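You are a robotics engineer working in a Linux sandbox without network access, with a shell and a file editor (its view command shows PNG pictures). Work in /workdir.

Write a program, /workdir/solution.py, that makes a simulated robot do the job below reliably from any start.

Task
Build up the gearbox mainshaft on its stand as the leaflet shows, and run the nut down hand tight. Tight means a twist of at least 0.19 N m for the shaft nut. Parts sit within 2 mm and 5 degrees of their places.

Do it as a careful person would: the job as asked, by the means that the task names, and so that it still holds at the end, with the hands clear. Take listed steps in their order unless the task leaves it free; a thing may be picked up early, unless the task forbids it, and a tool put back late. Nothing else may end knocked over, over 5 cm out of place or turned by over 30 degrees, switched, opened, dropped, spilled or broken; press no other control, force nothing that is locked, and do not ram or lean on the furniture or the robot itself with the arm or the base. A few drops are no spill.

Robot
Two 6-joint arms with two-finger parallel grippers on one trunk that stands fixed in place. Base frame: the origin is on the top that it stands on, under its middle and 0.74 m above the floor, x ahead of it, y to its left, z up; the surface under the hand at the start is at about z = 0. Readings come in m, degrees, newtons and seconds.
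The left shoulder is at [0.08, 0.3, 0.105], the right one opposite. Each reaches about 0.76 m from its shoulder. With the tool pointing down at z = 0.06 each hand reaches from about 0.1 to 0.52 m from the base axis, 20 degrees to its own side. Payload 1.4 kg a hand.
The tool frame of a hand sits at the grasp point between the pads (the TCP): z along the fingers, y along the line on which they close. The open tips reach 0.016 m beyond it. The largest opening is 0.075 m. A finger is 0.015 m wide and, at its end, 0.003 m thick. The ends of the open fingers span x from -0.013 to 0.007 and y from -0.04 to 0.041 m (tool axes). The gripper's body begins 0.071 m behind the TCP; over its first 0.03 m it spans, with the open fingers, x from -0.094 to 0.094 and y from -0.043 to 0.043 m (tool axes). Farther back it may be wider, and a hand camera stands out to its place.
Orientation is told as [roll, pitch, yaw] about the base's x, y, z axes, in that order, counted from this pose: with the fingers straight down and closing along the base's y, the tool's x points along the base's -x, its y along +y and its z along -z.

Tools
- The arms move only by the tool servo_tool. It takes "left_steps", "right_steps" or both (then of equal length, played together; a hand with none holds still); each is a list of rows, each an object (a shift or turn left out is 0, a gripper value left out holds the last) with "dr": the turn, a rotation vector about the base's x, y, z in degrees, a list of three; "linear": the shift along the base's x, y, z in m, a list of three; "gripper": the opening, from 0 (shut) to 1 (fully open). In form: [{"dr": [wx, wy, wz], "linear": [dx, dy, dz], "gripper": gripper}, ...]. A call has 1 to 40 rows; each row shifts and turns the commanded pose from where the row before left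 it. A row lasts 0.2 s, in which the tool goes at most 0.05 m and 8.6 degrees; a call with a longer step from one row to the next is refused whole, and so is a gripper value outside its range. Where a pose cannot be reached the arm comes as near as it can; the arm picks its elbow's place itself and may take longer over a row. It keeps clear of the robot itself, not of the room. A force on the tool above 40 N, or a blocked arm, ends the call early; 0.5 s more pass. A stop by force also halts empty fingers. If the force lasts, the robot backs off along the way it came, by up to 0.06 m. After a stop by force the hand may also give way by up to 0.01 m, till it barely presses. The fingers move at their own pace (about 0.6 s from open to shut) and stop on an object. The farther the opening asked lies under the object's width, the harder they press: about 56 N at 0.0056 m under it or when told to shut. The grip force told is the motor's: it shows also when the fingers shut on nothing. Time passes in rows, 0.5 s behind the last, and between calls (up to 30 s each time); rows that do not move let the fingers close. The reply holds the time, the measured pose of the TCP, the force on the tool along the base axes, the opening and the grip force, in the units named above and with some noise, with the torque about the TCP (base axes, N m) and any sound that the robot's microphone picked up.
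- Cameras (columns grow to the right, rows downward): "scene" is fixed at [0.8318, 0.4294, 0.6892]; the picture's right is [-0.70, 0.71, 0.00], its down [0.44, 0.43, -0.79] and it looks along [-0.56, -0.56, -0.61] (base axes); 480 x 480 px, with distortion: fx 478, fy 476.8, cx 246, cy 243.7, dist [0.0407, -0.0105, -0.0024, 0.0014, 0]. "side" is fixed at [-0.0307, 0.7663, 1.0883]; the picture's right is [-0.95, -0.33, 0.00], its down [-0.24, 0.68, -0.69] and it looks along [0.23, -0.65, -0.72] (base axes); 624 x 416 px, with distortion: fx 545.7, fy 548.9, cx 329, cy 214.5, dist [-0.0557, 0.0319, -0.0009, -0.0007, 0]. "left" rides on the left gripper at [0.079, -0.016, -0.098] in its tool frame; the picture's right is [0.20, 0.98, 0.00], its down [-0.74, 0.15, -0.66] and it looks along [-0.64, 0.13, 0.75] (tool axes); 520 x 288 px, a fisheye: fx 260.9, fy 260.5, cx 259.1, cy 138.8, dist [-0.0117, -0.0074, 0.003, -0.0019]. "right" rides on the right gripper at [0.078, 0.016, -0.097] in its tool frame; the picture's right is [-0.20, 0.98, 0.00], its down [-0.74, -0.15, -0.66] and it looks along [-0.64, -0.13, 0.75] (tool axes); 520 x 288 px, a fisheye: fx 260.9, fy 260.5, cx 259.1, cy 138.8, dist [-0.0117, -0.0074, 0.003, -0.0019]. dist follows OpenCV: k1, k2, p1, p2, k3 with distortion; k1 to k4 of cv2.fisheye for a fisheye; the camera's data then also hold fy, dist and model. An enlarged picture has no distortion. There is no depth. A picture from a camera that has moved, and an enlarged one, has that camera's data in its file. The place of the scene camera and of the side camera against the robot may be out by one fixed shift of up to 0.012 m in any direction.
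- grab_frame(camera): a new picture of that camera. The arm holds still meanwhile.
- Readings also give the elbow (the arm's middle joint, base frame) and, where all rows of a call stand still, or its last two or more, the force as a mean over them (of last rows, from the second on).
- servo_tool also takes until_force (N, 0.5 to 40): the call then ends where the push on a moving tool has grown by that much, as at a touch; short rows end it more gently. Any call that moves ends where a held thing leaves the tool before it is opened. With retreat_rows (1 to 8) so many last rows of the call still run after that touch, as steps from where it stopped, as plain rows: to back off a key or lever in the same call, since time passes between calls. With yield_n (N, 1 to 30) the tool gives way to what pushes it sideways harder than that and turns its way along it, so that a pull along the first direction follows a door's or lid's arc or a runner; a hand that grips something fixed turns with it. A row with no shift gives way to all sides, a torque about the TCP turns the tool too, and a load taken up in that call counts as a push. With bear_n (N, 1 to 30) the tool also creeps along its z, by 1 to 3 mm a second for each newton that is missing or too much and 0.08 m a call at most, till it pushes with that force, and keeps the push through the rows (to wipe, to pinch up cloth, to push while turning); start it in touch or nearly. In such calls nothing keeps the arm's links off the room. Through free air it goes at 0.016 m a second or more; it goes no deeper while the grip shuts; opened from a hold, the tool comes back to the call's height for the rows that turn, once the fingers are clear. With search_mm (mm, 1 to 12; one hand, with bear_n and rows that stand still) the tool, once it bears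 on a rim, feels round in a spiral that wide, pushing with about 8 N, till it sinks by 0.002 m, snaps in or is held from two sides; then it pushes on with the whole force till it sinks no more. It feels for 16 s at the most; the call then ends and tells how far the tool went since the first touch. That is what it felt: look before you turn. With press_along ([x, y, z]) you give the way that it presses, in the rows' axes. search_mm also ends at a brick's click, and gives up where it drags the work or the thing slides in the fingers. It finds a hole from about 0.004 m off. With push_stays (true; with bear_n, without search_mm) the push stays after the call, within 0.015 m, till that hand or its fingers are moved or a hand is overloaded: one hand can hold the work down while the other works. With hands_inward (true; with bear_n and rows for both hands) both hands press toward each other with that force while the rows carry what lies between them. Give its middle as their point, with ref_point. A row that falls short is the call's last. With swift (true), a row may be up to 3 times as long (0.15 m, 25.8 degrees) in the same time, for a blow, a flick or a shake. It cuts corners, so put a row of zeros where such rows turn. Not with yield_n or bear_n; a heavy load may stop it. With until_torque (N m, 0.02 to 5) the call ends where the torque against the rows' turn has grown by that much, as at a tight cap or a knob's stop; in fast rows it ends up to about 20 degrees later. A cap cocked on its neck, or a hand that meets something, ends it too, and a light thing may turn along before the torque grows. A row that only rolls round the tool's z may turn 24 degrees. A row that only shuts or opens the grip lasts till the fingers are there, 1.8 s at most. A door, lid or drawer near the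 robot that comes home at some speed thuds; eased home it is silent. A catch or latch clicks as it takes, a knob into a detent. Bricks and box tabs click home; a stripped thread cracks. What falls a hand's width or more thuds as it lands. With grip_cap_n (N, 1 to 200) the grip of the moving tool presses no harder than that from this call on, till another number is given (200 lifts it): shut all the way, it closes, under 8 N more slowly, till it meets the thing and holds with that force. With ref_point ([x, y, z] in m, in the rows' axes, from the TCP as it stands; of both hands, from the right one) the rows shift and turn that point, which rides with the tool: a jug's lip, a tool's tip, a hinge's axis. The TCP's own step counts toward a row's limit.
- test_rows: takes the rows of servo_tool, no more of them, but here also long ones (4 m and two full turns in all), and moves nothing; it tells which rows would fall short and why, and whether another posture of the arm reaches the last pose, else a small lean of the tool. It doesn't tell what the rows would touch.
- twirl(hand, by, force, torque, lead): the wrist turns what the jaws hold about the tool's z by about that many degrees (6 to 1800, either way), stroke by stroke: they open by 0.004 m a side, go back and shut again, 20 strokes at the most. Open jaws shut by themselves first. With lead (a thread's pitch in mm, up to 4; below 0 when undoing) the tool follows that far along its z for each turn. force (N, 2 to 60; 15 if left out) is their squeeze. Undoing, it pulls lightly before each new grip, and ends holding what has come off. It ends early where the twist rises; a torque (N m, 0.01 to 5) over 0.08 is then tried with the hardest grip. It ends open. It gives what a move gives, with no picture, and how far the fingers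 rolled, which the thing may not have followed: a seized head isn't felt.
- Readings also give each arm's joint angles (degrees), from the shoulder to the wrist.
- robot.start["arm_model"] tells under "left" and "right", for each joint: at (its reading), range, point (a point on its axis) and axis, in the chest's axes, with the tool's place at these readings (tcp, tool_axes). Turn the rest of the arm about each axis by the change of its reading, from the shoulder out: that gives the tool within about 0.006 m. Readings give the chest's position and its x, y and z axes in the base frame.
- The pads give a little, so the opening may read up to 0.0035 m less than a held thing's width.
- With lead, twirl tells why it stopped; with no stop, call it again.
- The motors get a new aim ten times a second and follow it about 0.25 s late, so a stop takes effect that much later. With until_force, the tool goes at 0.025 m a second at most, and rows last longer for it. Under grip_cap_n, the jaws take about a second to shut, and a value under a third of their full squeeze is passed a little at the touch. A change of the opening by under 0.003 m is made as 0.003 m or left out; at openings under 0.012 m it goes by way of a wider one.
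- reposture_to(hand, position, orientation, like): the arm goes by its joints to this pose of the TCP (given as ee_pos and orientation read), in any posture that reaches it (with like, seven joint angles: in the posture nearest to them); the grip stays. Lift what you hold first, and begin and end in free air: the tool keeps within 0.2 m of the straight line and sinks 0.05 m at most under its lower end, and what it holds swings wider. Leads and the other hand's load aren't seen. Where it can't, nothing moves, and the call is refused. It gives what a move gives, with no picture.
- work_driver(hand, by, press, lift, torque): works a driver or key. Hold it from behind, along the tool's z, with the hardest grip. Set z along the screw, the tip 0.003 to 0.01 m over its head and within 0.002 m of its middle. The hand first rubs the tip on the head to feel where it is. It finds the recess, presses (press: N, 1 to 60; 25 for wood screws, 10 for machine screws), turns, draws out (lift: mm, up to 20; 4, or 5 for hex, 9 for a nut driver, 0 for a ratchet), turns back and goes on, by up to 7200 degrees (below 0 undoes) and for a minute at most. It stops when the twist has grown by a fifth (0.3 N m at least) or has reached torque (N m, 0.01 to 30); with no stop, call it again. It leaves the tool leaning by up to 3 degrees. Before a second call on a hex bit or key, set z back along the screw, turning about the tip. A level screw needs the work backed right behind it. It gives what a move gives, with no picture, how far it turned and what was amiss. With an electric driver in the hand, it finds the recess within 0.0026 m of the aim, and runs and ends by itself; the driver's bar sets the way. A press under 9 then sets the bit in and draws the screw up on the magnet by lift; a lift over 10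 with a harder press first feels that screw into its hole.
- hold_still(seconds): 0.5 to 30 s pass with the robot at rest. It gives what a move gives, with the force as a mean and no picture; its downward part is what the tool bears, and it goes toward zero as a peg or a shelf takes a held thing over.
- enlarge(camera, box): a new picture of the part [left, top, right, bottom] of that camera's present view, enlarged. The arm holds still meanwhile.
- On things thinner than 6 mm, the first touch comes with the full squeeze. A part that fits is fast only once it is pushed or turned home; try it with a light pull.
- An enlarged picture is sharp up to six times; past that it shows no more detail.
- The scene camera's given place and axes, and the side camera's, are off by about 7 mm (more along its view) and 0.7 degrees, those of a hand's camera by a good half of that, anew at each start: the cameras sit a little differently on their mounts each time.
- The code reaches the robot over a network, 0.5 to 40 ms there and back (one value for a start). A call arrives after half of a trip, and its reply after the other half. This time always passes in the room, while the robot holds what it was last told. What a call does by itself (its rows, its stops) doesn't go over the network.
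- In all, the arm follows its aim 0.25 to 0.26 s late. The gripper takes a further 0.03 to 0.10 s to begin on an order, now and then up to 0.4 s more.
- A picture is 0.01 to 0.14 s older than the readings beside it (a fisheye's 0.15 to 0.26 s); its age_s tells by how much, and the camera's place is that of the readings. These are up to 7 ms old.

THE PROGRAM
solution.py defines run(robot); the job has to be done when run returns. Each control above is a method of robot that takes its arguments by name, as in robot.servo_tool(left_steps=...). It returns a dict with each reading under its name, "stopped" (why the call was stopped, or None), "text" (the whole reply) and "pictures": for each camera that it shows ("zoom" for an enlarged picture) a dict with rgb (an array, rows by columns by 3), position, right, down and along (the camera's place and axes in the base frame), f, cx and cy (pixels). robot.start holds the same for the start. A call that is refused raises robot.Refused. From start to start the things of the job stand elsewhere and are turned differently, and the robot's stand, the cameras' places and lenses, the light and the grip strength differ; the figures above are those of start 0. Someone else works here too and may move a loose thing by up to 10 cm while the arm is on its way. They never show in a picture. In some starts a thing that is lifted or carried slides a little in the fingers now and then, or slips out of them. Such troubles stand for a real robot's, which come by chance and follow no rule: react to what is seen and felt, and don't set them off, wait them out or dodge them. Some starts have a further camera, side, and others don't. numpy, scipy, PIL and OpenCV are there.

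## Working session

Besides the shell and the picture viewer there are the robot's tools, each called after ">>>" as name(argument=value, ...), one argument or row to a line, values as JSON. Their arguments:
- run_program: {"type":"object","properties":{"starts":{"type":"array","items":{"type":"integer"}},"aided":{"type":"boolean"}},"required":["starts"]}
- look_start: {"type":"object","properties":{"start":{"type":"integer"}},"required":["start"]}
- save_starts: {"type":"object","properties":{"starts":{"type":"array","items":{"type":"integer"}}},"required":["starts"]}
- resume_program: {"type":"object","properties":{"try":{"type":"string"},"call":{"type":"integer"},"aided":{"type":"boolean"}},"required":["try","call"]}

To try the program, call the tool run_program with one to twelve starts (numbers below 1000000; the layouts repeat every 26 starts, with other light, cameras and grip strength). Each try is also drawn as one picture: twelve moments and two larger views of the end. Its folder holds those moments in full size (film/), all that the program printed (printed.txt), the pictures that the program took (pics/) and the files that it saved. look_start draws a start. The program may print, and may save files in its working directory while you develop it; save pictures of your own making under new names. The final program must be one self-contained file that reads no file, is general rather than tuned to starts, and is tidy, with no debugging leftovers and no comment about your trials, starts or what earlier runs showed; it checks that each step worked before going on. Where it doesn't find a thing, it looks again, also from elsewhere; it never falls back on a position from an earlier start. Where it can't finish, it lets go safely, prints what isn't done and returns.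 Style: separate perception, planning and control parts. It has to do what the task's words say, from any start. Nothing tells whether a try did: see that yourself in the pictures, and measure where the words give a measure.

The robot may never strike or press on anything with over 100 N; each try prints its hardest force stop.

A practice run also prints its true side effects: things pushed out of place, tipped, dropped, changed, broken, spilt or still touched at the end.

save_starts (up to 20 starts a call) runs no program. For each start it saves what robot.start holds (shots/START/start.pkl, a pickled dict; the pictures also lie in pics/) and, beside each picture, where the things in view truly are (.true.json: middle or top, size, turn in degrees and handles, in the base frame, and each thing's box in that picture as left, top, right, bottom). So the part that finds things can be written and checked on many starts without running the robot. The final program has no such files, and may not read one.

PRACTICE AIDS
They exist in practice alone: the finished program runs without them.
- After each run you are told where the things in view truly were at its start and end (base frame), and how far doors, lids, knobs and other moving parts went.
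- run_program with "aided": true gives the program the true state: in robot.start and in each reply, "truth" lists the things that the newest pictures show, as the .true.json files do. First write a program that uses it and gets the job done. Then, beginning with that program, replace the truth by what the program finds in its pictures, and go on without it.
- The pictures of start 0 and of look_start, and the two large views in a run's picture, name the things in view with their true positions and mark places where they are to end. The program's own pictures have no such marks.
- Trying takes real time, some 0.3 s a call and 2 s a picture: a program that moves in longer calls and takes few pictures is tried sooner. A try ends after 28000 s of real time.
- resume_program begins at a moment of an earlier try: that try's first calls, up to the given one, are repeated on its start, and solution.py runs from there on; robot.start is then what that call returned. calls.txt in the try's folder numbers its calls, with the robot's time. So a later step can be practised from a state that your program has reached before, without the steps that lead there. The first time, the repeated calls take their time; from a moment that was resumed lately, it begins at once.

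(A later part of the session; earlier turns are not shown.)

```bash
cd /workdir && cat build.py && cat src/a_head.py src/b_kin.py src/c_shape.py
```

```text
"""build.py [extra.py ...] [RUN:CALL]: src/*.py (+ experiments, + a checkpoint) -> solution.py"""
import glob,sys,pickle,base64,zlib
files=sorted(glob.glob('/workdir/src/*.py'))+[a for a in sys.argv[1:] if ':' not in a]
text='\n\n\n'.join(open(f).read().strip('\n') for f in files)+'\n'
cp=[a for a in sys.argv[1:] if ':' in a]
if cp:
    run,n=cp[0].split(':'); C=pickle.load(open(f'/workdir/runs/{run}/cp.pkl','rb'))
    if not n or int(n) not in C: print({k:pickle.loads(v)['tag'] for k,v in C.items()}); sys.exit()
    text+='CP=%r\n'%base64.b64encode(zlib.compress(C[int(n)])).decode()
elif len(sys.argv)>1: text+='CP=None\n'
open('/workdir/solution.py','w').write(text)
compile(text,'solution.py','exec'); print(len(text.splitlines()),'lines')
import os,dis,builtins,types,re,tempfile
os.chdir(tempfile.mkdtemp()); G={}; code=compile(text,'solution.py','exec'); exec(code,G)
def walk(c):
    for i in dis.get_instructions(c):
        if i.opname=='LOAD_GLOBAL' and i.argval not in G and not hasattr(builtins,i.argval): print('UNDEFINED',i.argval,c.co_name)
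    for k in c.co_consts:
        if isinstance(k,types.CodeType): walk(k)
walk(code)
known=set(re.findall(r'def (\w+)',text))|set(re.findall(r'\.(\w+)(?:, [\w.]+)* (?:[-+]?=)',text))|set(re.findall(r'self\.(\w+)(?=[^\n]* = )',text))|set(re.findall(r'^    (\w+)(?:, \w+)*(?::| =)',text,re.M))|{'BORDER'}
for n in sorted(set(re.findall(r'(?:self|arm|bench|planner|eyes|part|kind)\.(\w+)',text))-known): print('UNKNOWN ATTR',n)
"""Build up the gearbox mainshaft on its stand and run the nut down hand tight."""
import copy
import itertools
from contextlib import suppress
from dataclasses import dataclass, replace
from functools import cached_property, lru_cache

import cv2
import numpy as np
from scipy.optimize import linear_sum_assignment
from scipy.spatial import ConvexHull
from scipy.spatial.transform import Rotation

MM = 0.001
DEG = np.pi / 180
UP = np.array([0.0, 0.0, 1.0])
HANDS = ("left", "right")


class Trouble(Exception):
    """A step did not work, and may be tried again."""


class Hopeless(Exception):
    """The job cannot go on."""


# ======================================================================================
# Geometry
# ======================================================================================
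def unit(v):
    v = np.asarray(v, float)
    return v / np.maximum(np.linalg.norm(v, axis=-1, keepdims=True), 1e-12)


def turn(vector):
    """The rotation matrix of a rotation vector."""
    return Rotation.from_rotvec(vector).as_matrix()


def turn_vector(matrix):
    return Rotation.from_matrix(matrix).as_rotvec()


def swing(a, b):
    """The shortest rotation vector that takes direction a to direction b."""
    axis = np.cross(a, b)
    return unit(axis) * np.arctan2(np.linalg.norm(axis), np.dot(a, b))


def wrap(angle, period=2 * np.pi):
    return (angle + period / 2) % period - period / 2


def heading(angle):
    return np.array([np.cos(angle), np.sin(angle), 0.0])


def on_level(eye, point, height):
    """Where the line of sight from eye through a point is at this height."""
    return eye + (point - eye) * (height - eye[2]) / (point[2] - eye[2])


class Pose:
    """A rigid placement: rotation R, then shift p."""

    def __init__(self, p=(0, 0, 0), R=None):
        self.p = np.array(p, float)
        self.R = np.eye(3) if R is None else np.array(R, float)

    def __matmul__(self, other):
        return Pose(self.p + self.R @ other.p, self.R @ other.R)

    def __call__(self, points):
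        return np.asarray(points, float) @ self.R.T + self.p

    @property
    def inv(self):
        return Pose(-self.R.T @ self.p, self.R.T)

    @property
    def axis(self):
        return self.R[:, 2]

    @property
    def yaw(self):
        return np.arctan2(self.R[1, 0] - self.R[0, 1], self.R[0, 0] + self.R[1, 1])

    def moved(self, step):
        """Shifted by step[:3] and turned about its own origin by step[3:], in the outer axes."""
        return Pose(self.p + step[:3], turn(step[3:]) @ self.R)

    def shifted(self, shift):
        return Pose(self.p + shift, self.R)

    def spun(self, angle):
        """Turned about its own z."""
        return Pose(self.p, self.R @ turn(UP * angle))

    def minus(self, other):
        """The step that moves other onto this pose."""
        return np.r_[self.p - other.p, turn_vector(self.R @ other.R.T)]


def tilt_of(pose):
    return np.arccos(np.clip(pose.axis[2], -1, 1))


def spread(shift, angle):
    """The covariance of a pose from its standard deviations in mm and degrees, one or three of each."""
    return np.diag(np.r_[np.ones(3) * shift * MM, np.ones(3) * angle * DEG] ** 2)


def turned_spread(covariance, R):
    both = np.kron(np.eye(2), R)
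    return both @ covariance @ both.T
# ======================================================================================
# The robot's build
# ======================================================================================
JOINT_RANGE = np.array([[-148, 173], [-88, 118], [2, 175], [-88, 88], [2, 178], [-118, 118]]) * DEG
JOINT_AXES = (2, 1, 1, 1, 0, 1)
JOINT_STEPS = np.array([[0.06, -0.3, 0.105], [0.02, 0, 0], [0, 0, 0.264], [-0.06, 0, 0.245], [0, 0, 0.074], [0, 0, 0]])
TOOL_ON_WRIST = Pose([0.044, 0.1663, 0], [[1, 0, 0], [0, 0, 1], [0, -1, 0]])
FINGERS_DOWN = np.diag([-1.0, 1.0, -1.0])
MIRROR = {"right": np.ones(3), "left": np.array([1.0, -1.0, 1.0])}
JOINT_STIFFNESS = np.array([80, 80, 80, 10, 10, 10.0])
FULL_OPENING = 0.075
FINGER_BALLS = 14


def link_frames(hand, joints):
    """Origins (..., 7, 3) and axes (..., 7, 3, 3) of the six links and the tool."""
    joints = np.asarray(joints, float)
    R, p = np.broadcast_to(np.eye(3), joints.shape[:-1] + (3, 3)), 0
    origins, axes = [], []
    for k, (axis, step) in enumerate(zip(JOINT_AXES, JOINT_STEPS)):
        p = p + R @ step
        i, j = (axis + 1) % 3, (axis + 2) % 3
        local = np.zeros(R.shape)
        local[..., axis, axis] = 1
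        local[..., i, i] = local[..., j, j] = np.cos(joints[..., k])
        local[..., j, i] = np.sin(joints[..., k])
        local[..., i, j] = -local[..., j, i]
        R = R @ local
        origins.append(p)
        axes.append(R)
    flip = MIRROR[hand]
    return (np.stack(origins + [p + R @ TOOL_ON_WRIST.p], -2) * flip,
            np.stack(axes + [R @ TOOL_ON_WRIST.R], -3) * np.outer(flip, flip))


def forward(hand, joints):
    origins, axes = link_frames(hand, joints)
    return Pose(origins[6], axes[6])


def inverse(hand, tool):
    """The joint angles for a tool pose, or None beyond the arm's length."""
    flip = MIRROR[hand]
    wrist = Pose(tool.p * flip, tool.R * np.outer(flip, flip)) @ TOOL_ON_WRIST.inv
    reach = wrist.p - JOINT_STEPS[0]
    waist = np.arctan2(reach[1], reach[0])
    Q = turn(-waist * UP) @ wrist.R
    pitch = np.arctan2(Q[0, 1], Q[2, 1])
    x = np.hypot(reach[0], reach[1]) - JOINT_STEPS[1, 0] - JOINT_STEPS[4, 2] * np.sin(pitch)
    z = reach[2] - JOINT_STEPS[4, 2] * np.cos(pitch)
    upper, lower = np.linalg.norm(JOINT_STEPS[2:4], axis=1)
    cosine = (x * x + z * z - upper ** 2 - lower ** 2) / (2 * upper * lower)
    if abs(cosine) > 1:
        return None
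    bend = np.arccos(cosine)
    shoulder = np.arctan2(x, z) - np.arctan2(lower * np.sin(bend), upper + lower * cosine)
    elbow = bend - np.arctan2(JOINT_STEPS[3, 0], JOINT_STEPS[3, 2])
    return np.array([waist, shoulder, elbow, wrap(pitch - shoulder - elbow), np.arccos(np.clip(Q[1, 1], -1, 1)),
                     np.arctan2(Q[1, 0], -Q[1, 2])])


def joint_room(joints):
    """How far the joints are from their stops, and the elbow from being stretched."""
    if joints is None:
        return -np.pi
    return min((joints - JOINT_RANGE[:, 0]).min(), (JOINT_RANGE[:, 1] - joints).min(), joints[2] - 30 * DEG)


def tool_jacobian(hand, joints):
    origins, axes = link_frames(hand, joints)
    spin = np.array([axes[k][:, axis] * MIRROR[hand][axis] for k, axis in enumerate(JOINT_AXES)]) * MIRROR[hand][1]
    return np.hstack([np.cross(spin, origins[6] - origins[:6]), spin]).T


def joint_lead(hand, joints, point, force):
    """How far the soft joints' aims must lie beyond them for this force at a point of the tool."""
    return tool_jacobian(hand, joints).T @ np.r_[force, np.cross(forward(hand, joints).R @ point, force)] / JOINT_STIFFNESS


def arm_base(hand):
    return JOINT_STEPS[0] * MIRROR[hand] * (1, 1, 0)


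def bearing(hand, point):
    way = point - arm_base(hand)
    return np.arctan2(way[1], way[0])


def attitude(facing, lean):
    """Tool axes with level jaws, the fingers leaning from straight down toward the facing direction."""
    return turn(UP * facing) @ turn([0, -lean, 0]) @ FINGERS_DOWN


def facing_of(tool):
    return np.arctan2(-tool.R[0, 1], tool.R[1, 1])


def camera_mount(hand):
    """Where the hand's camera should sit, in the tool's axes."""
    s = MIRROR[hand][1]
    axes = np.array([[-s * 0.2030, 0.9792, 0], [-0.7378, -s * 0.1530, -0.6574], [-0.6438, -s * 0.1335, 0.7535]]).T
    return Pose([0.0786, s * 0.01635, -0.0985], Rotation.from_matrix(axes).as_matrix())


def body_balls(hand, opening, load=()):
    """Balls (link, x, y, z, radius) that enclose an arm, its hand and what the hand holds."""
    side, half = MIRROR[hand][1], opening / 2 / MM
    finger = [(2, 2, 10, 5), (-4, 2, 9, 5), (-4, 3, -2, 10), (-12, 6, -20, 17), (-8, 11, -46, 17), (-38, 9, -44, 18), (-70, 9, -56, 19)]
    balls = [(6, x, s * (half + y), z, r) for x, y, z, r in finger for s in (1, -1)]
    balls += [(6, x, y, -88, 25) for x in (-24, -66) for y in (-24, 24)]
    balls += [(6, -44, 0, -130, 42), (6, 87, 17 * side, -111, 22), (6, 55, 13 * side, -120, 13), (6, 25, 9 * side, -124, 13)]
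    balls += [(4, 0, 0, 0, 44), (3, -60, 0, 74, 46), (3, -10, 0, 10, 50)]
    balls += [(2, -60, 0, z, 38) for z in (60, 120, 180)] + [(2, 0, 0, 0, 56)] + [(1, 0, 0, z, 42) for z in (130, 200)]
    return np.vstack([np.array(balls, float) * (1, MM, MM, MM, MM)] + [(6, *ball) for ball in load])


def place_balls(hand, joints, balls):
    origins, axes = link_frames(hand, joints)
    link = balls[:, 0].astype(int)
    return origins[..., link, :] + np.einsum("...kij,kj->...ki", axes[..., link, :, :], balls[:, 1:4])


# ======================================================================================
# Perception: models of the things
# ======================================================================================
class Shape:
    """The edges of a thing, given in mm about its own z.

    profiles: the sections (r, z) of its turned bodies; hulls: the corners of its other, convex pieces;
    rings: circular edges (r, z); walls: cones (r0, z0, r1, z1) that show an outline;
    lines: straight edges (from, to); symmetry: how often the straight edges repeat in one turn.
    """
    CELL, BORDER = 0.25 * MM, 2 * MM

    def __init__(self, profiles=(), rings=(), walls=(), lines=(), hulls=(), symmetry=0, spacing=1.5):
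        self.profiles, self.hulls = [np.array(p, float) for p in profiles], [np.array(h, float) for h in hulls]
        self.rings, self.walls, self.lines = np.reshape(rings, (-1, 2)), np.reshape(walls, (-1, 4)), np.reshape(lines, (-1, 2, 3))
        self.symmetry, self.spacing = symmetry, spacing
        self.radius, self.height = np.vstack(self.profiles + [(0, 0)]).max(0) * MM

    def __add__(self, other):
        return Shape(self.profiles + other.profiles, np.vstack([self.rings, other.rings]), np.vstack([self.walls, other.walls]),
                     np.vstack([self.lines, other.lines]), self.hulls + other.hulls, max(self.symmetry, other.symmetry), self.spacing)

    def placed(self, z=0.0, spin=0.0, way=1):
        """Raised by z mm and turned; with way -1 it is first turned over."""
        R = turn(UP * spin) @ np.diag([1, way, way])
        return Shape([p * (1, way) + (0, z) for p in self.profiles], self.rings * (1, way) + (0, z),
                     self.walls * (1, way, 1, way) + (0, z, 0, z), self.lines @ R.T + UP * z,
                     [h @ R.T + UP * z for h in self.hulls], self.symmetry, self.spacing)

    @cached_property
    def turned_over(self):
        return self.placed(self.height / MM, way=-1)

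    @cached_property
    def smooth(self):
        """Without the edges that depend on how it is turned."""
        return Shape(self.profiles, self.rings, self.walls, spacing=self.spacing)

    @cached_property
    def blunt(self):
        """As it looks from afar: with circles for its toothed rims."""
        ends = self.lines[abs(self.lines[:, 0, 2] - self.lines[:, 1, 2]) < 0.01].reshape(-1, 3)
        rims = [(np.hypot(*ends[ends[:, 2] == z, :2].T).mean(), z) for z in set(ends[:, 2])]
        return Shape(self.profiles, [*self.rings, *rims], self.walls, spacing=self.spacing)

    @cached_property
    def straight(self):
        """Only the edges that depend on how it is turned."""
        return Shape(self.profiles, lines=self.lines, hulls=self.hulls, spacing=self.spacing)

    @cached_property
    def corners(self):
        """The corners (r, z) of its section, teeth and all."""
        ends = self.lines.reshape(-1, 3)
        return np.vstack(self.profiles + [np.c_[np.hypot(ends[:, 0], ends[:, 1]), ends[:, 2]]]) * MM

    @cached_property
    def waist(self):
        """The height of the middle of its widest part."""
        r, z = self.corners.T
        return (z[r > r.max() - MM].min() + z[r > r.max() - MM].max()) / 2

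    def span(self, pose):
        """The heights of its lowest and of its highest point at this pose."""
        r, z = self.corners.T
        aside, along = r * np.hypot(*pose.axis[:2]), pose.p[2] + z * pose.axis[2]
        return (along - aside).min(), (along + aside).max()

    @cached_property
    def planes(self):
        return [ConvexHull(corners * MM).equations for corners in self.hulls]

    @cached_property
    def depth(self):
        """How far each cell of the section lies inside the turned bodies."""
        cells = np.zeros((int((self.height + 2 * self.BORDER) / self.CELL), int((self.radius + self.BORDER) / self.CELL)), np.uint8)
        for profile in self.profiles:
            cv2.fillPoly(cells, [np.round((profile * MM + (0, self.BORDER)) / self.CELL * 16).astype(np.int32)], 1, shift=4)
        return (cv2.distanceTransform(cells, cv2.DIST_L2, 3) - cv2.distanceTransform(1 - cells, cv2.DIST_L2, 3)) * self.CELL

    @cached_property
    def samples(self):
        """Points and tangents along the fixed edges, and (r, z, slope, side) along the walls."""
        points, tangents, rows = [np.zeros((0, 3))], [np.zeros((0, 3))], []
        for r, z in self.rings:
            a = np.linspace(0, 2 * np.pi, 8 * int(r * 0.8 / self.spacing + 1), endpoint=False)
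            points.append(np.c_[r * np.cos(a), r * np.sin(a), z + 0 * a])
            tangents.append(np.c_[-np.sin(a), np.cos(a), 0 * a])
        for a, b in self.lines:
            n = int(np.linalg.norm(b - a) / self.spacing + 0.7) or 1
            points.append(a + (np.arange(n)[:, None] + 0.5) / n * (b - a))
            tangents.append(np.tile(unit(b - a), (n, 1)))
        for r0, z0, r1, z1 in self.walls:
            n = int(abs(z1 - z0) / self.spacing * 1.5 + 0.7) or 1
            for t in (np.arange(n) + 0.5) / n:
                rows += [((r0 + t * (r1 - r0)) * MM, (z0 + t * (z1 - z0)) * MM, (r1 - r0) / (z1 - z0), s) for s in (1, -1)]
        return np.vstack(points) * MM, np.vstack(tangents), np.reshape(rows, (-1, 4))

    def edges(self, eye):
        """Points and tangents of all edges and outlines for a camera at eye (own axes)."""
        points, tangents, walls = self.samples
        if self.symmetry > 6:
            crowded = (abs(tangents[:, 2]) > 0.5) & (abs((unit(points[:, :2]) * unit(eye[:2] - points[:, :2])).sum(1)) < 0.45)
            points, tangents = points[~crowded], tangents[~crowded]
        r, z, slope, side = walls.T
        cosine = (r + slope * (eye[2] - z)) / max(np.hypot(eye[0], eye[1]), 1e-6)
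        a = np.arctan2(eye[1], eye[0]) + side * np.arccos(np.clip(cosine, -1, 1))
        return (np.vstack([points, np.c_[r * np.cos(a), r * np.sin(a), z]]),
                np.vstack([tangents, unit(np.c_[slope * np.cos(a), slope * np.sin(a), 1 + 0 * a])]))

    def hides(self, points, eye, margin=-0.6 * MM):
        """Which points (own axes) lie behind the thing, grown by the margin, seen from eye."""
        hidden = np.zeros(len(points), bool)
        for planes in self.planes:
            here, there = points @ planes[:, :3].T + planes[:, 3] - margin, planes[:, :3] @ eye + planes[:, 3] - margin
            crossing = here / np.where(abs(here - there) < 1e-12, 1e-12, here - there)
            hidden |= np.where(there < here, crossing, 0).max(1).clip(0) < np.where(there >= here, crossing, 1).min(1).clip(None, 1)
        if not self.radius:
            return hidden
        way = unit(eye - points)
        flat = np.maximum((way[:, :2] ** 2).sum(1), 1e-9)
        nearest = -(points[:, :2] * way[:, :2]).sum(1) / flat
        half = np.sqrt(np.maximum(nearest ** 2 + ((self.radius + margin) ** 2 - (points[:, :2] ** 2).sum(1)) / flat, 0))
        levels = (np.array([[-margin], [self.height + margin]]) - points[:, 2]) / np.where(abs(way[:, 2]) < 1e-9, 1e-9, way[:, 2])
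        first = np.maximum(np.maximum(nearest - half, levels.min(0)), 0)
        last = np.minimum(np.minimum(nearest + half, levels.max(0)), np.linalg.norm(eye - points, axis=1))
        near = np.flatnonzero(last > first)
        t = first[near, None] + (last - first)[near, None] * np.linspace(0.01, 0.99, 36)
        x, y, z = (points[near, k, None] + t * way[near, k, None] for k in range(3))
        rows = np.clip((z + self.BORDER) / self.CELL + 0.5, 0, self.depth.shape[0] - 1).astype(int)
        columns = np.clip(np.hypot(x, y) / self.CELL + 0.5, 0, self.depth.shape[1] - 1).astype(int)
        hidden[near] |= (self.depth[rows, columns] > -margin).any(1)
        return hidden


def polar(r, angle, z):
    return (r * np.cos(angle), r * np.sin(angle), z)


def repeated(count, *strokes):
    """Straight edges (r, angle in pitches, z to the same), repeated evenly round z."""
    pitch = 2 * np.pi / count
    return [(polar(r0, (k + a0) * pitch, z0), polar(r1, (k + a1) * pitch, z1))
            for k in range(count) for r0, a0, z0, r1, a1, z1 in strokes]


def teeth(count, root, tip, z, phase=0.0, foot=0.41, top=0.11):
    """The flanks and tips of a toothed rim in the plane z."""
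    return repeated(count, (root, phase - foot, z, tip, phase - top, z), (root, phase + foot, z, tip, phase + top, z),
                    (tip, phase - top, z, tip, phase + top, z))


def splines(count, r, half, low, high, phase=0.0):
    """The long edges of splines whose faces at radius r are twice half a pitch's share wide."""
    return repeated(count, *[(r, phase + s * half, low, r, phase + s * half, high) for s in (1, -1)])


def cuboid(x, y, z):
    """The corners of a box from its three ranges."""
    return list(itertools.product(x, y, z))


def rectangle(x, y, z, inset=0.04):
    corners = np.array([(x, y, z), (-x, y, z), (-x, -y, z), (x, -y, z)])
    return [(a + (b - a) * inset, b + (a - b) * inset) for a, b in zip(corners, np.roll(corners, 1, 0))]


def bush(radius, height, bore, inner=1.0, outer=0.6, rings=(), walls=None, groove=(), **more):
    """A chamfered ring."""
    side = [(radius, outer), *groove, (radius, height - outer), (radius - outer, height)]
    hole = [(bore + inner, height), (bore, height - inner), (bore, inner)]
    return Shape([[(bore + inner, 0), (radius - outer, 0)] + side + hole], side + hole + list(rings),
                 [(radius, 1, radius, height - 1)] if walls is None else walls, **more)


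def needle_cage(radius, height, bore):
    cage = radius - 0.45
    walls = [(cage, 0.7, cage, 3.5), (radius - 0.05, 5, radius - 0.05, height - 5), (cage, height - 3.5, cage, height - 0.7)]
    return bush(cage, height, bore, walls=walls)


def synchro_ring():
    wall = [(21.5, 0), (24.35, 0), (24.35, 2.5), (22.6, 2.5), (22.6, 7), (22.1, 7.5), (20.5, 7.5), (20.5, 1)]
    return Shape([wall], wall[:1] + wall[3:], [(22.6, 3, 22.6, 6.5)], teeth(36, 24.35, 26, 0) + teeth(36, 24.35, 26, 2.5), symmetry=36)


def gear(radius, width, bore, count, twist):
    """A helical gear with its dog ring and its cone on top."""
    height, root = width + 12, radius - 4
    cone = [(20.35, width + 4), (20.1, height - 1.2), (19, height), (bore + 1.25, height), (bore, height - 1.25), (bore, 1.25), (bore + 1.25, 0)]
    lines = teeth(count, root, radius, 0) + teeth(count, root, radius, width, twist)
    lines += repeated(count, *[(radius, s + twist * a, width * a, radius, s + twist * b, width * b)
                               for s in (0.11, -0.11) for a, b in ((0.1, 0.5), (0.5, 0.9))])
    return Shape([cone + [(root + 1, 0), (root + 1, width), (25, width), (25, width + 4)]], cone,
                 [(20.35, width + 4.5, 20.1, height - 1.5)], lines, symmetry=count, spacing=2)


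def synchro_hub():
    lines = splines(18, 25.2, 0.2, 2, 13.5) + splines(18, 23, 0.22, 2, 13.5) + repeated(18, (25.2, -0.2, 1.8, 25.2, 0.2, 1.8))
    return bush(22.95, 16, 12.65, walls=(), lines=lines, symmetry=18)


def selector_sleeve():
    groove = [(30, 8.5), (27.8, 8.5), (27.8, 15.5), (30, 15.5)]
    lines = splines(18, 23.3, 0.2, 2, 22) + repeated(18, *[(23.3, s, 22.1, 25.4, s * 0.92, 22.1) for s in (0.2, -0.2)])
    return bush(30, 24, 25.4, 0.7, groove=groove, walls=[(30, 1, 30, 8.5), (30, 15.5, 30, 23)], lines=lines, symmetry=18, spacing=2)


def shaft_nut():
    corner = 17.3
    lines = repeated(6, (corner, 0, 16, corner, 1, 16), (corner, 0, 2.5, corner, 1, 2.5), (corner, 0, 3.5, corner, 0, 15))
    return Shape([[(8.85, 0), (17.5, 0), (17.5, 2.5), (14.8, 2.5), (14.8, 16), (8.85, 16)]], [(17.5, 0.2), (17.5, 2.5), (8.85, 16)], (),
                 lines, [[polar(corner, k * np.pi / 3, z) for k in range(6) for z in (2.5, 16)]], symmetry=6)


def stand_shape():
    """The plate, its boss and the bare shaft."""
    body = [(0, 0), (28.25, 0), (28.25, 30.3), (27, 31.5), (11.5, 31.5), (11.5, 44), (19, 44), (19, 50), (12.5, 50), (12.5, 81), (11.5, 83),
            (11.5, 98), (10, 99), (10, 144), (8.5, 147), (8.5, 154), (7, 154), (7, 158), (5, 160), (0, 160)]
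    rings = [(28.25, 10), (27.9, 30.1), (11.5, 30.5), (19, 44), (19, 50), (12.5, 50), (12.5, 81), (7, 158), (5, 160)]
    walls = [(28.25, 12, 28.25, 28), (11.5, 32, 11.5, 44), (19, 45, 19, 49), (12.45, 51, 12.45, 80), (9.95, 100, 9.95, 143.5),
             (8.5, 149, 8.5, 153), (6.95, 155, 6.95, 157.7)]
    return Shape([body], rings, walls, rectangle(58.9, 58.9, 10) + rectangle(60, 60, 1), [cuboid((-60, 60), (-60, 60), (0, 10))], 4, 2)


@lru_cache(maxsize=64)
def finger_shape(opening):
    """The two fingers and the gripper's body in the tool's axes."""
    lines, hulls = [], [cuboid((-92, 6), (-48, 48), (-110, -66))]
    for side in (1, -1):
        def at(x, y, z):
            return np.array([x, side * (y + opening / MM / 2), z])
        heel, back, toe = at(-6.82, -0.28, 12.71), at(-43.98, 1.58, -30), at(6.15, -0.28, 13.6)
        tip, knee, root = at(6.15, 2.18, 15.5), at(6.19, 7.24, -13.3), at(6.35, 18.28, -40)
        for a, b, first, last in ((heel, back, 0.05, 1), (tip, knee, 0.08, 0.92), (knee, root, 0.08, 1), (heel, toe, 0.2, 0.8)):
            lines.append((a + (b - a) * first, a + (b - a) * last))
        lines.append((at(6.15, 0.3, 13.6), at(6.15, 2.2, 13.6)))
        waist = [knee, at(6.2, -0.3, -13.3), at(-29.5, 0.8, -13.3), at(-29.5, 5, -13.3)]
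        hulls.append(waist + [heel, toe, tip, at(-6.82, 2.2, 13)])
        hulls.append(waist + [at(6.5, 30, -68), at(6.5, -0.3, -68), at(-77, 3, -68), at(-77, 25, -68)])
    return Shape(lines=lines, hulls=hulls, spacing=1.0)


@dataclass(eq=False)
class Kind:
    """A part: its width between the pads, and the heights of its underside on the shaft (seat) and of the fingertips over it (tips)."""
    name: str
    shape: Shape
    width: float
    seat: float
    tips: float
    rest: float = 0.0

    @property
    def height(self):
        return self.shape.height

    @property
    def reversible(self):
        """Whether it is the same either way up."""
        return self not in (LARGE_GEAR, SMALL_GEAR, NUT, *RINGS)

    def middle(self, pose):
        return pose(UP * self.height / 2)

    def turned_over(self, pose):
        return pose @ Pose(UP * self.height, turn((np.pi, 0, 0)))

    @property
    def least_match(self):
        """How well it has to match a picture to count as seen; the black parts show fewer of their edges."""
        return 0.21 if self in (LARGE_CAGE, HUB, SMALL_CAGE) else 0.32


BOARD_TOP, RIB_TOP = 8 * MM, 16 * MM
SHAFT_TOP = 160 * MM
STAND = stand_shape()
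PEDESTAL = Shape([[(0, 0), (52, 0), (52, 60), (40, 160), (0, 160)]])
LEAFLET_FOOT, LEAFLET_SLOPE = np.array([0, -0.0965, 0]), np.array([0, 0.484, 0.875])
LEAFLET = Shape(hulls=[[(x, y, z) for x in (-210, 210) for y, z in ((-96.5, 0), (51, 267), (100, 0))]])
SHAFT_SPLINES = Shape(STAND.profiles, lines=splines(6, 12.4, 0.217, 84.5, 96, 0.5))
KINDS = WASHER, LARGE_CAGE, LARGE_GEAR, LOWER_RING, HUB, SLEEVE, UPPER_RING, SMALL_CAGE, SMALL_GEAR, SPACER, BEARING, NUT = (
    Kind("thrust washer", bush(21, 5, 12.65), 42 * MM, 50 * MM, -4 * MM, RIB_TOP),
    Kind("large needle bearing", needle_cage(16, 28, 12.65), 32 * MM, 55 * MM, 16 * MM),
    Kind("large gear", gear(34, 16, 16.15, 30, 1.0), 67.5 * MM, 55 * MM, 3 * MM),
    Kind("lower synchro ring", synchro_ring(), 52 * MM, 75 * MM, -3.5 * MM, RIB_TOP),
    Kind("synchro hub", synchro_hub(), 50 * MM, 83 * MM, 2.5 * MM),
    Kind("selector sleeve", selector_sleeve(), 60 * MM, 77.5 * MM, 3.5 * MM),
    Kind("upper synchro ring", synchro_ring().turned_over, 52 * MM, 99 * MM, 1 * MM, RIB_TOP),
    Kind("small needle bearing", needle_cage(14, 26, 10.15), 28 * MM, 99 * MM, 10 * MM),
    Kind("small gear", gear(29, 14, 14.15, 25, 0.87).turned_over, 57.5 * MM, 99 * MM, 9 * MM),
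    Kind("spacer", bush(18, 12, 10.15), 36 * MM, 125 * MM, 2.2 * MM),
    Kind("ball bearing", bush(23.5, 14, 10.15, rings=[(14.05, 14), (19.75, 14)]), 47 * MM, 137 * MM, 2.5 * MM),
    Kind("shaft nut", shaft_nut(), 33 * MM, 151.4 * MM, 7 * MM))
RINGS, CAGES = (LOWER_RING, UPPER_RING), (LARGE_CAGE, SMALL_CAGE)
NUT_FLATS = 30 * DEG
HUB_BORE = Shape(HUB.shape.profiles, spacing=1, lines=splines(6, 10.45, 0.217, 2.5, 13, 0.5) + repeated(
    6, *[(10.45, 0.283, z, 10.45, 0.717, z) for z in (2, 13.5)], (10.45, 0.283, 13.5, 12.5, 0.316, 13.5), (10.45, 0.717, 13.5, 12.5, 0.684, 13.5)))
```

View /workdir/runs/033_start214/film.png

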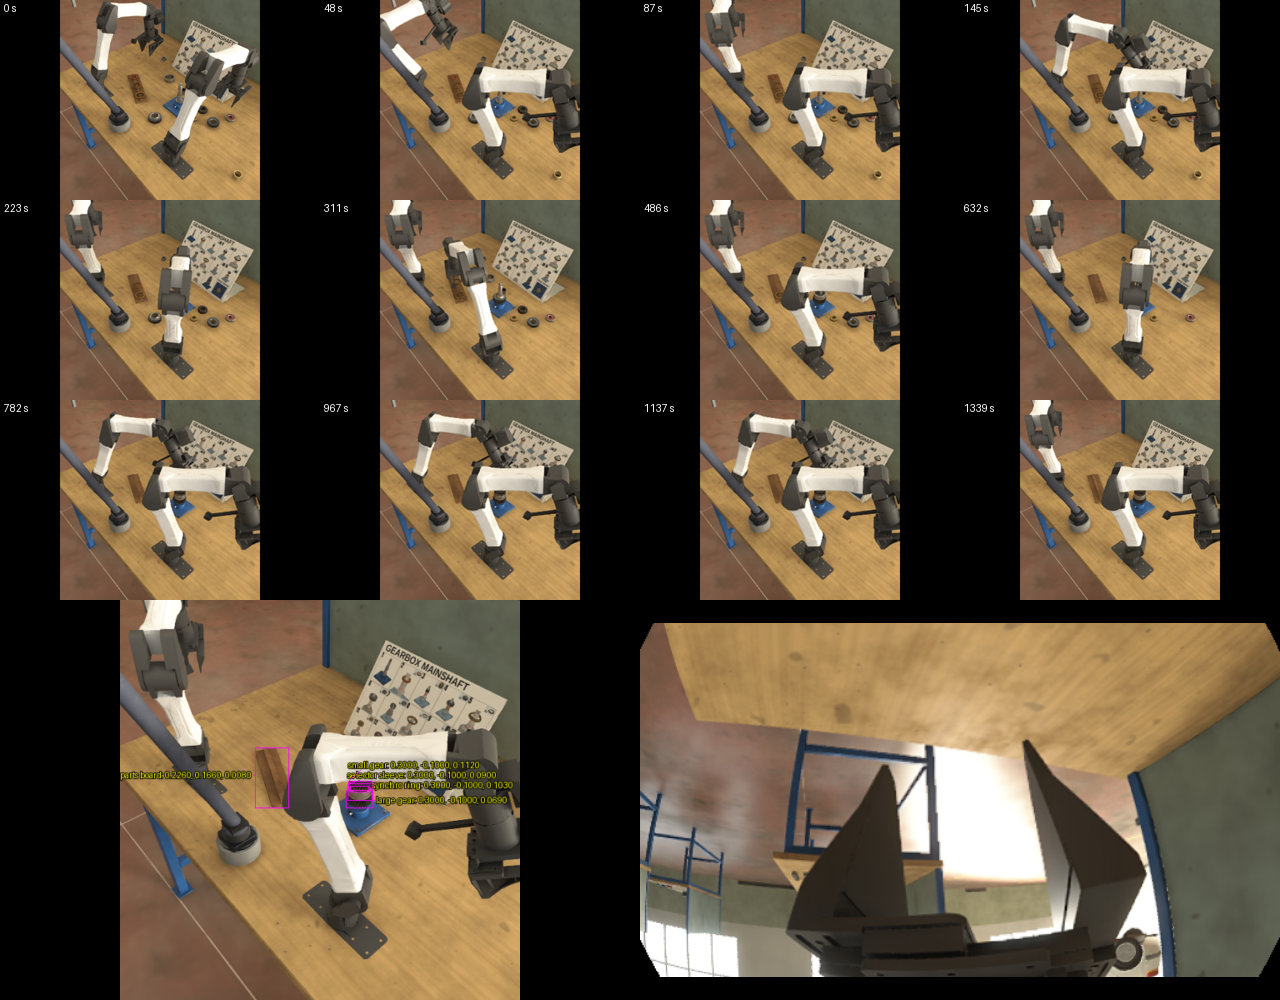

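```bash
cd /workdir && cat src/d_view.py src/e_calib.py
```

```text
# ======================================================================================
# Perception: pictures and fitting models to them
# ======================================================================================
class View:
    """A picture with its lens; camera gives its pose for a state of the calibration, and blockers are the fingers in front of it."""

    def __init__(self, picture, camera=None, blockers=()):
        self.rgb, self.camera, self.blockers = picture["rgb"], camera, list(blockers)
        self.size = np.array(self.rgb.shape[1::-1])
        self.focal = np.array([picture["f"], picture.get("fy", picture["f"])], float)
        self.centre = np.array([picture["cx"], picture["cy"]], float)
        self.model, self.dist = picture.get("model"), picture.get("dist")
        self.cache = {}

    def reduced(self, factor):
        """The same view with factor times fewer pixels each way."""
        if factor < 1.3:
            return self
        small = copy.copy(self)
        small.size, small.cache = np.round(self.size / factor).astype(int), {}
        small.rgb = cv2.resize(self.rgb, tuple(map(int, small.size)), interpolation=cv2.INTER_AREA)
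        small.focal, small.centre = self.focal * small.size / self.size, (self.centre + 0.5) * small.size / self.size - 0.5
        return small

    def pixels(self, points):
        """Where points given in the camera's axes fall in the picture."""
        flat, depth = points[..., :2], points[..., 2:]
        k = self.dist
        if self.model == "fisheye":
            r = np.maximum(np.linalg.norm(flat, axis=-1, keepdims=True), 1e-12)
            a = np.arctan2(r, depth)
            s = np.minimum(a * a, 1.7)
            xy = flat / r * a * (1 + s * (k[0] + s * (k[1] + s * (k[2] + s * k[3]))))
        else:
            xy = flat / np.maximum(depth, 1e-6)
        return xy * self.focal + self.centre

    def project(self, points):
        return self.pixels(self.camera().inv(points))

    def inside(self, pixels, border=2):
        return ((pixels >= border) & (pixels <= self.size - 1 - border)).all(-1)

    def gradients(self, blur):
        """The colour structure tensor (xx, xy, yy), scaled by the grain of the picture."""
        if blur not in self.cache:
            r, g, b = cv2.split(cv2.GaussianBlur(self.rgb.astype(np.float32), (0, 0), blur))
            channels = cv2.merge([(r + g + b) / 3, 0.7 * (r - b), 0.7 * (r + b - 2 * g)])
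            dx, dy = (cv2.Scharr(channels, -1, *order, scale=blur / 32) for order in ((1, 0), (0, 1)))
            tensor = cv2.merge([(dx * dx).sum(2), (dx * dy).sum(2), (dy * dy).sum(2)])
            grain = np.sqrt(np.percentile(tensor[::4, ::4, 0] + tensor[::4, ::4, 2], 35))
            self.cache[blur] = tensor / np.float32(0.35 + 1.2 * grain) ** 2
        return self.cache[blur]

    def contrast(self, pixels, normals, blur):
        """How strongly the picture changes across (and not along) edges with these normals."""
        xx, xy, yy = np.moveaxis(cv2.remap(self.gradients(blur), pixels.astype(np.float32), None, cv2.INTER_LINEAR), -1, 0)
        nx, ny = normals[..., 0], normals[..., 1]
        across = np.maximum(xx * nx * nx + 2 * xy * nx * ny + yy * ny * ny, 0)
        return np.maximum(np.sqrt(across) - 1.5 * np.sqrt(np.maximum(xx + yy - across, 0)), 0)


@dataclass
class Fit:
    """A thing's pose in a camera's axes, what the picture tells of it, and how well its edges match."""
    pose: Pose
    information: np.ndarray
    score: float
    count: int


def visible_edges(view, shape, pose, blockers=()):
    """The edge points that the camera can see (camera axes), their pixels and their normals."""
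    eye = pose.inv.p
    points, tangents = shape.edges(eye)
    seen = ~shape.hides(points, eye)
    points, tangents = pose(points[seen]), tangents[seen] @ pose.R.T
    pixels = view.pixels(points)
    along = view.pixels(points + 1e-4 * tangents) - pixels
    seen = view.inside(pixels, 3) & (np.linalg.norm(along, axis=1) * points[:, 2] > 0.25e-4 * view.focal[0])
    for other, place in blockers:
        seen &= ~other.hides(place.inv(points), place.inv.p, 0.6 * MM)
    return points[seen], pixels[seen], unit(along[seen, ::-1] * (1, -1))


def edge_candidates(view, pixels, normals, reach, blur):
    """The strongest edges on each search line: their offsets along it, and how distinct they are."""
    offsets = np.arange(-int(reach / blur * 1.6) - 2, int(reach / blur * 1.6) + 3) * blur / 1.6
    c = view.contrast(pixels[:, None] + offsets[:, None] * normals[:, None], normals[:, None], blur)
    before, here, after = c[:, :-2], c[:, 1:-1], c[:, 2:]
    peak = np.where((here >= before) & (here > after), here, 0)
    exact = offsets[1:-1] + np.clip(0.5 * (after - before) / np.maximum(2 * here - before - after, 1e-9), -0.5, 0.5) * blur / 1.6
    best = np.argsort(-peak, axis=1)[:, :4]
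    strength = np.take_along_axis(peak, best, 1)
    return np.take_along_axis(exact, best, 1), strength ** 2 / (strength ** 2 + 4) * strength / (strength + 0.4 * strength[:, :1] + 1e-9) * 1.4


def pose_jacobian(view, pose, points, pixels, normals):
    """How each edge point moves along its normal with a step of the pose."""
    shift = np.stack([((view.pixels(points + 1e-5 * e) - pixels) * normals).sum(1) / 1e-5 for e in np.eye(3)], 1)
    return np.hstack([shift, np.cross(points - pose.p, shift)])


def refine(view, shape, pose, prior, covariance, blockers=(), reaches=(8, 4, 2)):
    """Pull a model onto the edges near it; prior is the expected pose."""
    trust = np.linalg.inv(covariance)
    fit = Fit(pose, np.zeros((6, 6)), 0.0, 0)
    for reach in reaches:
        points, pixels, normals = visible_edges(view, shape, pose, blockers)
        if len(points) < 12:
            return Fit(pose, np.zeros((6, 6)), 0.0, 0)
        offsets, quality = edge_candidates(view, pixels, normals, 1.5 * reach + 1, 1.0 if reach < 6 else 1.6)
        jacobian = pose_jacobian(view, pose, points, pixels, normals)
        known, step = pose.minus(prior), np.zeros(6)
        for width in reach * np.array([0.7, 0.55, 0.45, 0.35, 0.35]):
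            miss = offsets - (jacobian @ step)[:, None]
            match = quality * np.exp(-0.5 * (miss / width) ** 2)
            share = match / (match.sum(1, keepdims=True) + 0.15)
            information = (jacobian.T * share.sum(1)) @ jacobian / (2.5 * width) ** 2
            pull = jacobian.T @ (share * miss).sum(1) / (2.5 * width) ** 2
            step += np.linalg.solve(information + trust, pull - trust @ (known + step))
        pose = pose.moved(step)
        fit = Fit(pose, information, float(match.max(1).mean()), len(points))
    return fit


def coarse_places(view, shape, pose, reach, blockers=(), keep=3):
    """Slide a model over the picture by up to reach pixels; the best places with their scores."""
    points, pixels, normals = visible_edges(view, shape, pose, blockers)
    if len(points) < 12:
        return []
    some = np.linspace(0, len(points) - 1, min(len(points), 160)).astype(int)
    blur = 1.0 if reach <= 16 else 1.6 if reach <= 32 else 2.5
    steps = np.arange(-int(reach / blur / 1.3), int(reach / blur / 1.3) + 1) * blur * 1.3
    grid = np.stack(np.meshgrid(steps, steps), -1).reshape(-1, 2)
    c = view.contrast(pixels[some, None] + grid, normals[some, None].astype(np.float32), blur)
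    scores = (c / (c + 4)).mean(0).reshape(len(steps), -1).astype(np.float32)
    peaks = np.flatnonzero(scores >= cv2.dilate(scores, np.ones((3, 3), np.uint8)))
    middle = points.mean(0)
    sideways = np.linalg.svd(middle[None])[2][1:]
    moves = (view.pixels(middle + 1e-4 * sideways) - view.pixels(middle)) / 1e-4
    found = []
    for k in peaks[np.argsort(-scores.ravel()[peaks])[:keep]]:
        tilt = turn(swing(unit(middle), unit(middle + grid[k] @ np.linalg.inv(moves) @ sideways)))
        found.append((float(scores.ravel()[k]), Pose(R=tilt) @ pose))
    return found


def edge_sum(view, shape, pose, blockers=(), blur=1.3):
    """How much contrast there is along a model's edges, just where they are."""
    _, pixels, normals = visible_edges(view, shape, pose, blockers)
    c = view.contrast(pixels[None], normals[None], blur) if len(pixels) else np.zeros(1)
    return (c / (c + 4)).sum() / (len(pixels) + 20)


def best_spin(view, shape, pose, blockers=(), steps=12):
    """The pose turned about its z to where its straight edges match best."""
    turned = (pose.spun(a) for a in np.arange(steps) * 2 * np.pi / steps / shape.symmetry)
    return max(turned, key=lambda pose: edge_sum(view, shape.straight, pose, blockers))


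def locate(view, shape, prior, covariance, blockers=(), spin_known=True):
    """Find a thing near its expected pose (camera axes): first coarsely in a reduced picture, then finely."""
    middle = prior(UP * shape.height / 2)
    distance = np.linalg.norm(middle)
    along = unit(middle) @ covariance[:3, :3] @ unit(middle)
    across = np.linalg.eigvalsh(covariance[:3, :3] - np.outer(unit(middle), unit(middle) @ covariance[:3, :3]).T)[-1]
    size = min(max(shape.radius, 0.4 * shape.height) or 0.04, max(0.034, 5 * np.sqrt(across)))
    small = view.reduced(view.focal[0] * size / distance / 42)
    reach = min(3 * np.sqrt(across) / distance * small.focal[0] + 2, 70)
    count = int(min(2.5 * np.sqrt(along) / distance, 0.15) / 0.035 + 0.5)
    turns = [0.0] if spin_known or not shape.hulls else np.arange(-0.5, 0.5, 1 / 12) * 2 * np.pi / shape.symmetry
    coarse = shape if spin_known or shape.hulls else shape.smooth
    places = [place for k in range(-count, count + 1) for a in turns
              for place in coarse_places(small, coarse, prior.shifted(middle * 0.035 * k).spun(a), reach, blockers)]
    if not spin_known:
        covariance = covariance + np.outer(np.r_[0, 0, 0, prior.axis], np.r_[0, 0, 0, prior.axis]) * (10 * DEG) ** 2

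    def expected(pose):
        return prior if spin_known else prior.spun((prior.inv @ pose).yaw)

    def merit(fit):
        miss = fit.pose.minus(expected(fit.pose))
        return fit.score - 0.004 * miss @ np.linalg.solve(covariance, miss)

    def pulled(picture, model, pose, reaches):
        return refine(picture, model, pose, expected(pose), covariance, blockers, reaches)

    starts = [prior] + [pose for _, pose in sorted(places, key=lambda place: -place[0])[:5]]
    fits = [pulled(small, coarse, pose, (4, 3, 2)) for pose in starts]
    finals, tried = [Fit(prior, np.zeros((6, 6)), 0.0, 0)], []
    for fit in sorted(fits, key=merit, reverse=True):
        if len(tried) < 3 and all(np.linalg.norm(fit.pose.minus(other)[:3]) > 0.7 * MM for other in tried):
            tried.append(fit.pose)
            pose = fit.pose
            if coarse is not shape and shape.symmetry:
                pose = best_spin(view, shape, pulled(view, coarse, pose, (6, 4)).pose, blockers)
            finals.append(pulled(view, shape, pose, (6, 4, 3, 2)))
    return max(finals, key=merit)
# ======================================================================================
# Perception: where the hands and the stand truly are
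# ======================================================================================
class Calibration:
    """A Kalman filter for the stand's place and for each arm's errors: its joints' offsets, a step of its base and one of its tool."""
    PARTS = {"left": slice(0, 18), "right": slice(18, 36), "stand": slice(36, 39)}
    BACKLASH = np.array([0.11, 0.07, 0.03, 0.04, 0.05, 0.07]) * DEG
    NOISE = spread(0.7, 0.2)

    def __init__(self):
        self.x = np.zeros(39)
        arm = np.r_[np.array([0.5, 0.6, 0.6, 3, 1.2, 3]) * DEG, np.array([15, 10, 8]) * MM, np.array([0.6, 1, 0.8]) * DEG,
                    np.array([0.7, 0.7, 1.2]) * MM, np.full(3, 0.2 * DEG)]
        self.P = np.diag(np.r_[arm, arm, 1, 1, 1] ** 2)
        for hand in HANDS:
            self.x[self.PARTS[hand]][[1, 2, 10, 14]] = 0.4 * DEG, 0.3 * DEG, -0.9 * DEG, -1.0 * MM
            for azimuth, r, z in ((0, 0.33, 0.1), (0.9, 0.3, 0.06), (-0.4, 0.25, 0.06), (0.4, 0.42, 0.06)):
                azimuth *= MIRROR[hand][1]
                read = Pose(arm_base(hand) + heading(azimuth) * r + UP * z, attitude(azimuth, 0))
                joints = inverse(hand, read)
                self.update(lambda x: self.tool(hand, joints, x).minus(read)[:3], np.eye(3) * (8 * MM) ** 2)

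    def tool(self, hand, joints, x=None):
        """The true tool pose at these read joint angles."""
        x = (self.x if x is None else x)[self.PARTS[hand]]
        base = Pose(arm_base(hand))
        return base.moved(x[6:12]) @ base.inv @ forward(hand, joints + x[:6]) @ Pose().moved(x[12:])

    def joints(self, hand, tool):
        """The joint angles to be read at this true tool pose, or None."""
        x, base = self.x[self.PARTS[hand]], Pose(arm_base(hand))
        joints = inverse(hand, base @ base.moved(x[6:12]).inv @ tool @ Pose().moved(x[12:]).inv)
        return None if joints is None else joints - x[:6]

    def stand(self, x=None):
        x, y, yaw = (self.x if x is None else x)[self.PARTS["stand"]]
        return Pose((x, y, 0), turn(UP * yaw))

    def guess_stand(self, pose):
        part = self.PARTS["stand"]
        self.x[part] = *pose.p[:2], pose.yaw
        self.P[part], self.P[:, part] = 0, 0
        self.P[part, part] = np.diag([0.08, 0.08, 10 * DEG]) ** 2

    def linear(self, miss):
        """A function of the state, and its slopes."""
        here = miss(self.x)
        return here, np.array([miss(self.x + 1e-5 * e) - here for e in np.eye(len(self.x))]).T / 1e-5

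    def doubt(self, miss):
        slopes = self.linear(miss)[1]
        return slopes @ self.P @ slopes.T

    def update(self, miss, noise):
        """Learn that miss(state) is zero but for the noise; what is far off counts for less."""
        here, slopes = self.linear(miss)
        known = slopes @ self.P @ slopes.T
        surprise = here @ np.linalg.solve(known + noise, here)
        gain = self.P @ slopes.T @ np.linalg.inv(known + noise * max(1, surprise / 12) ** 2)
        self.x = self.x - gain @ here
        self.P = self.P - gain @ slopes @ self.P
        self.P = (self.P + self.P.T) / 2
        return surprise
```

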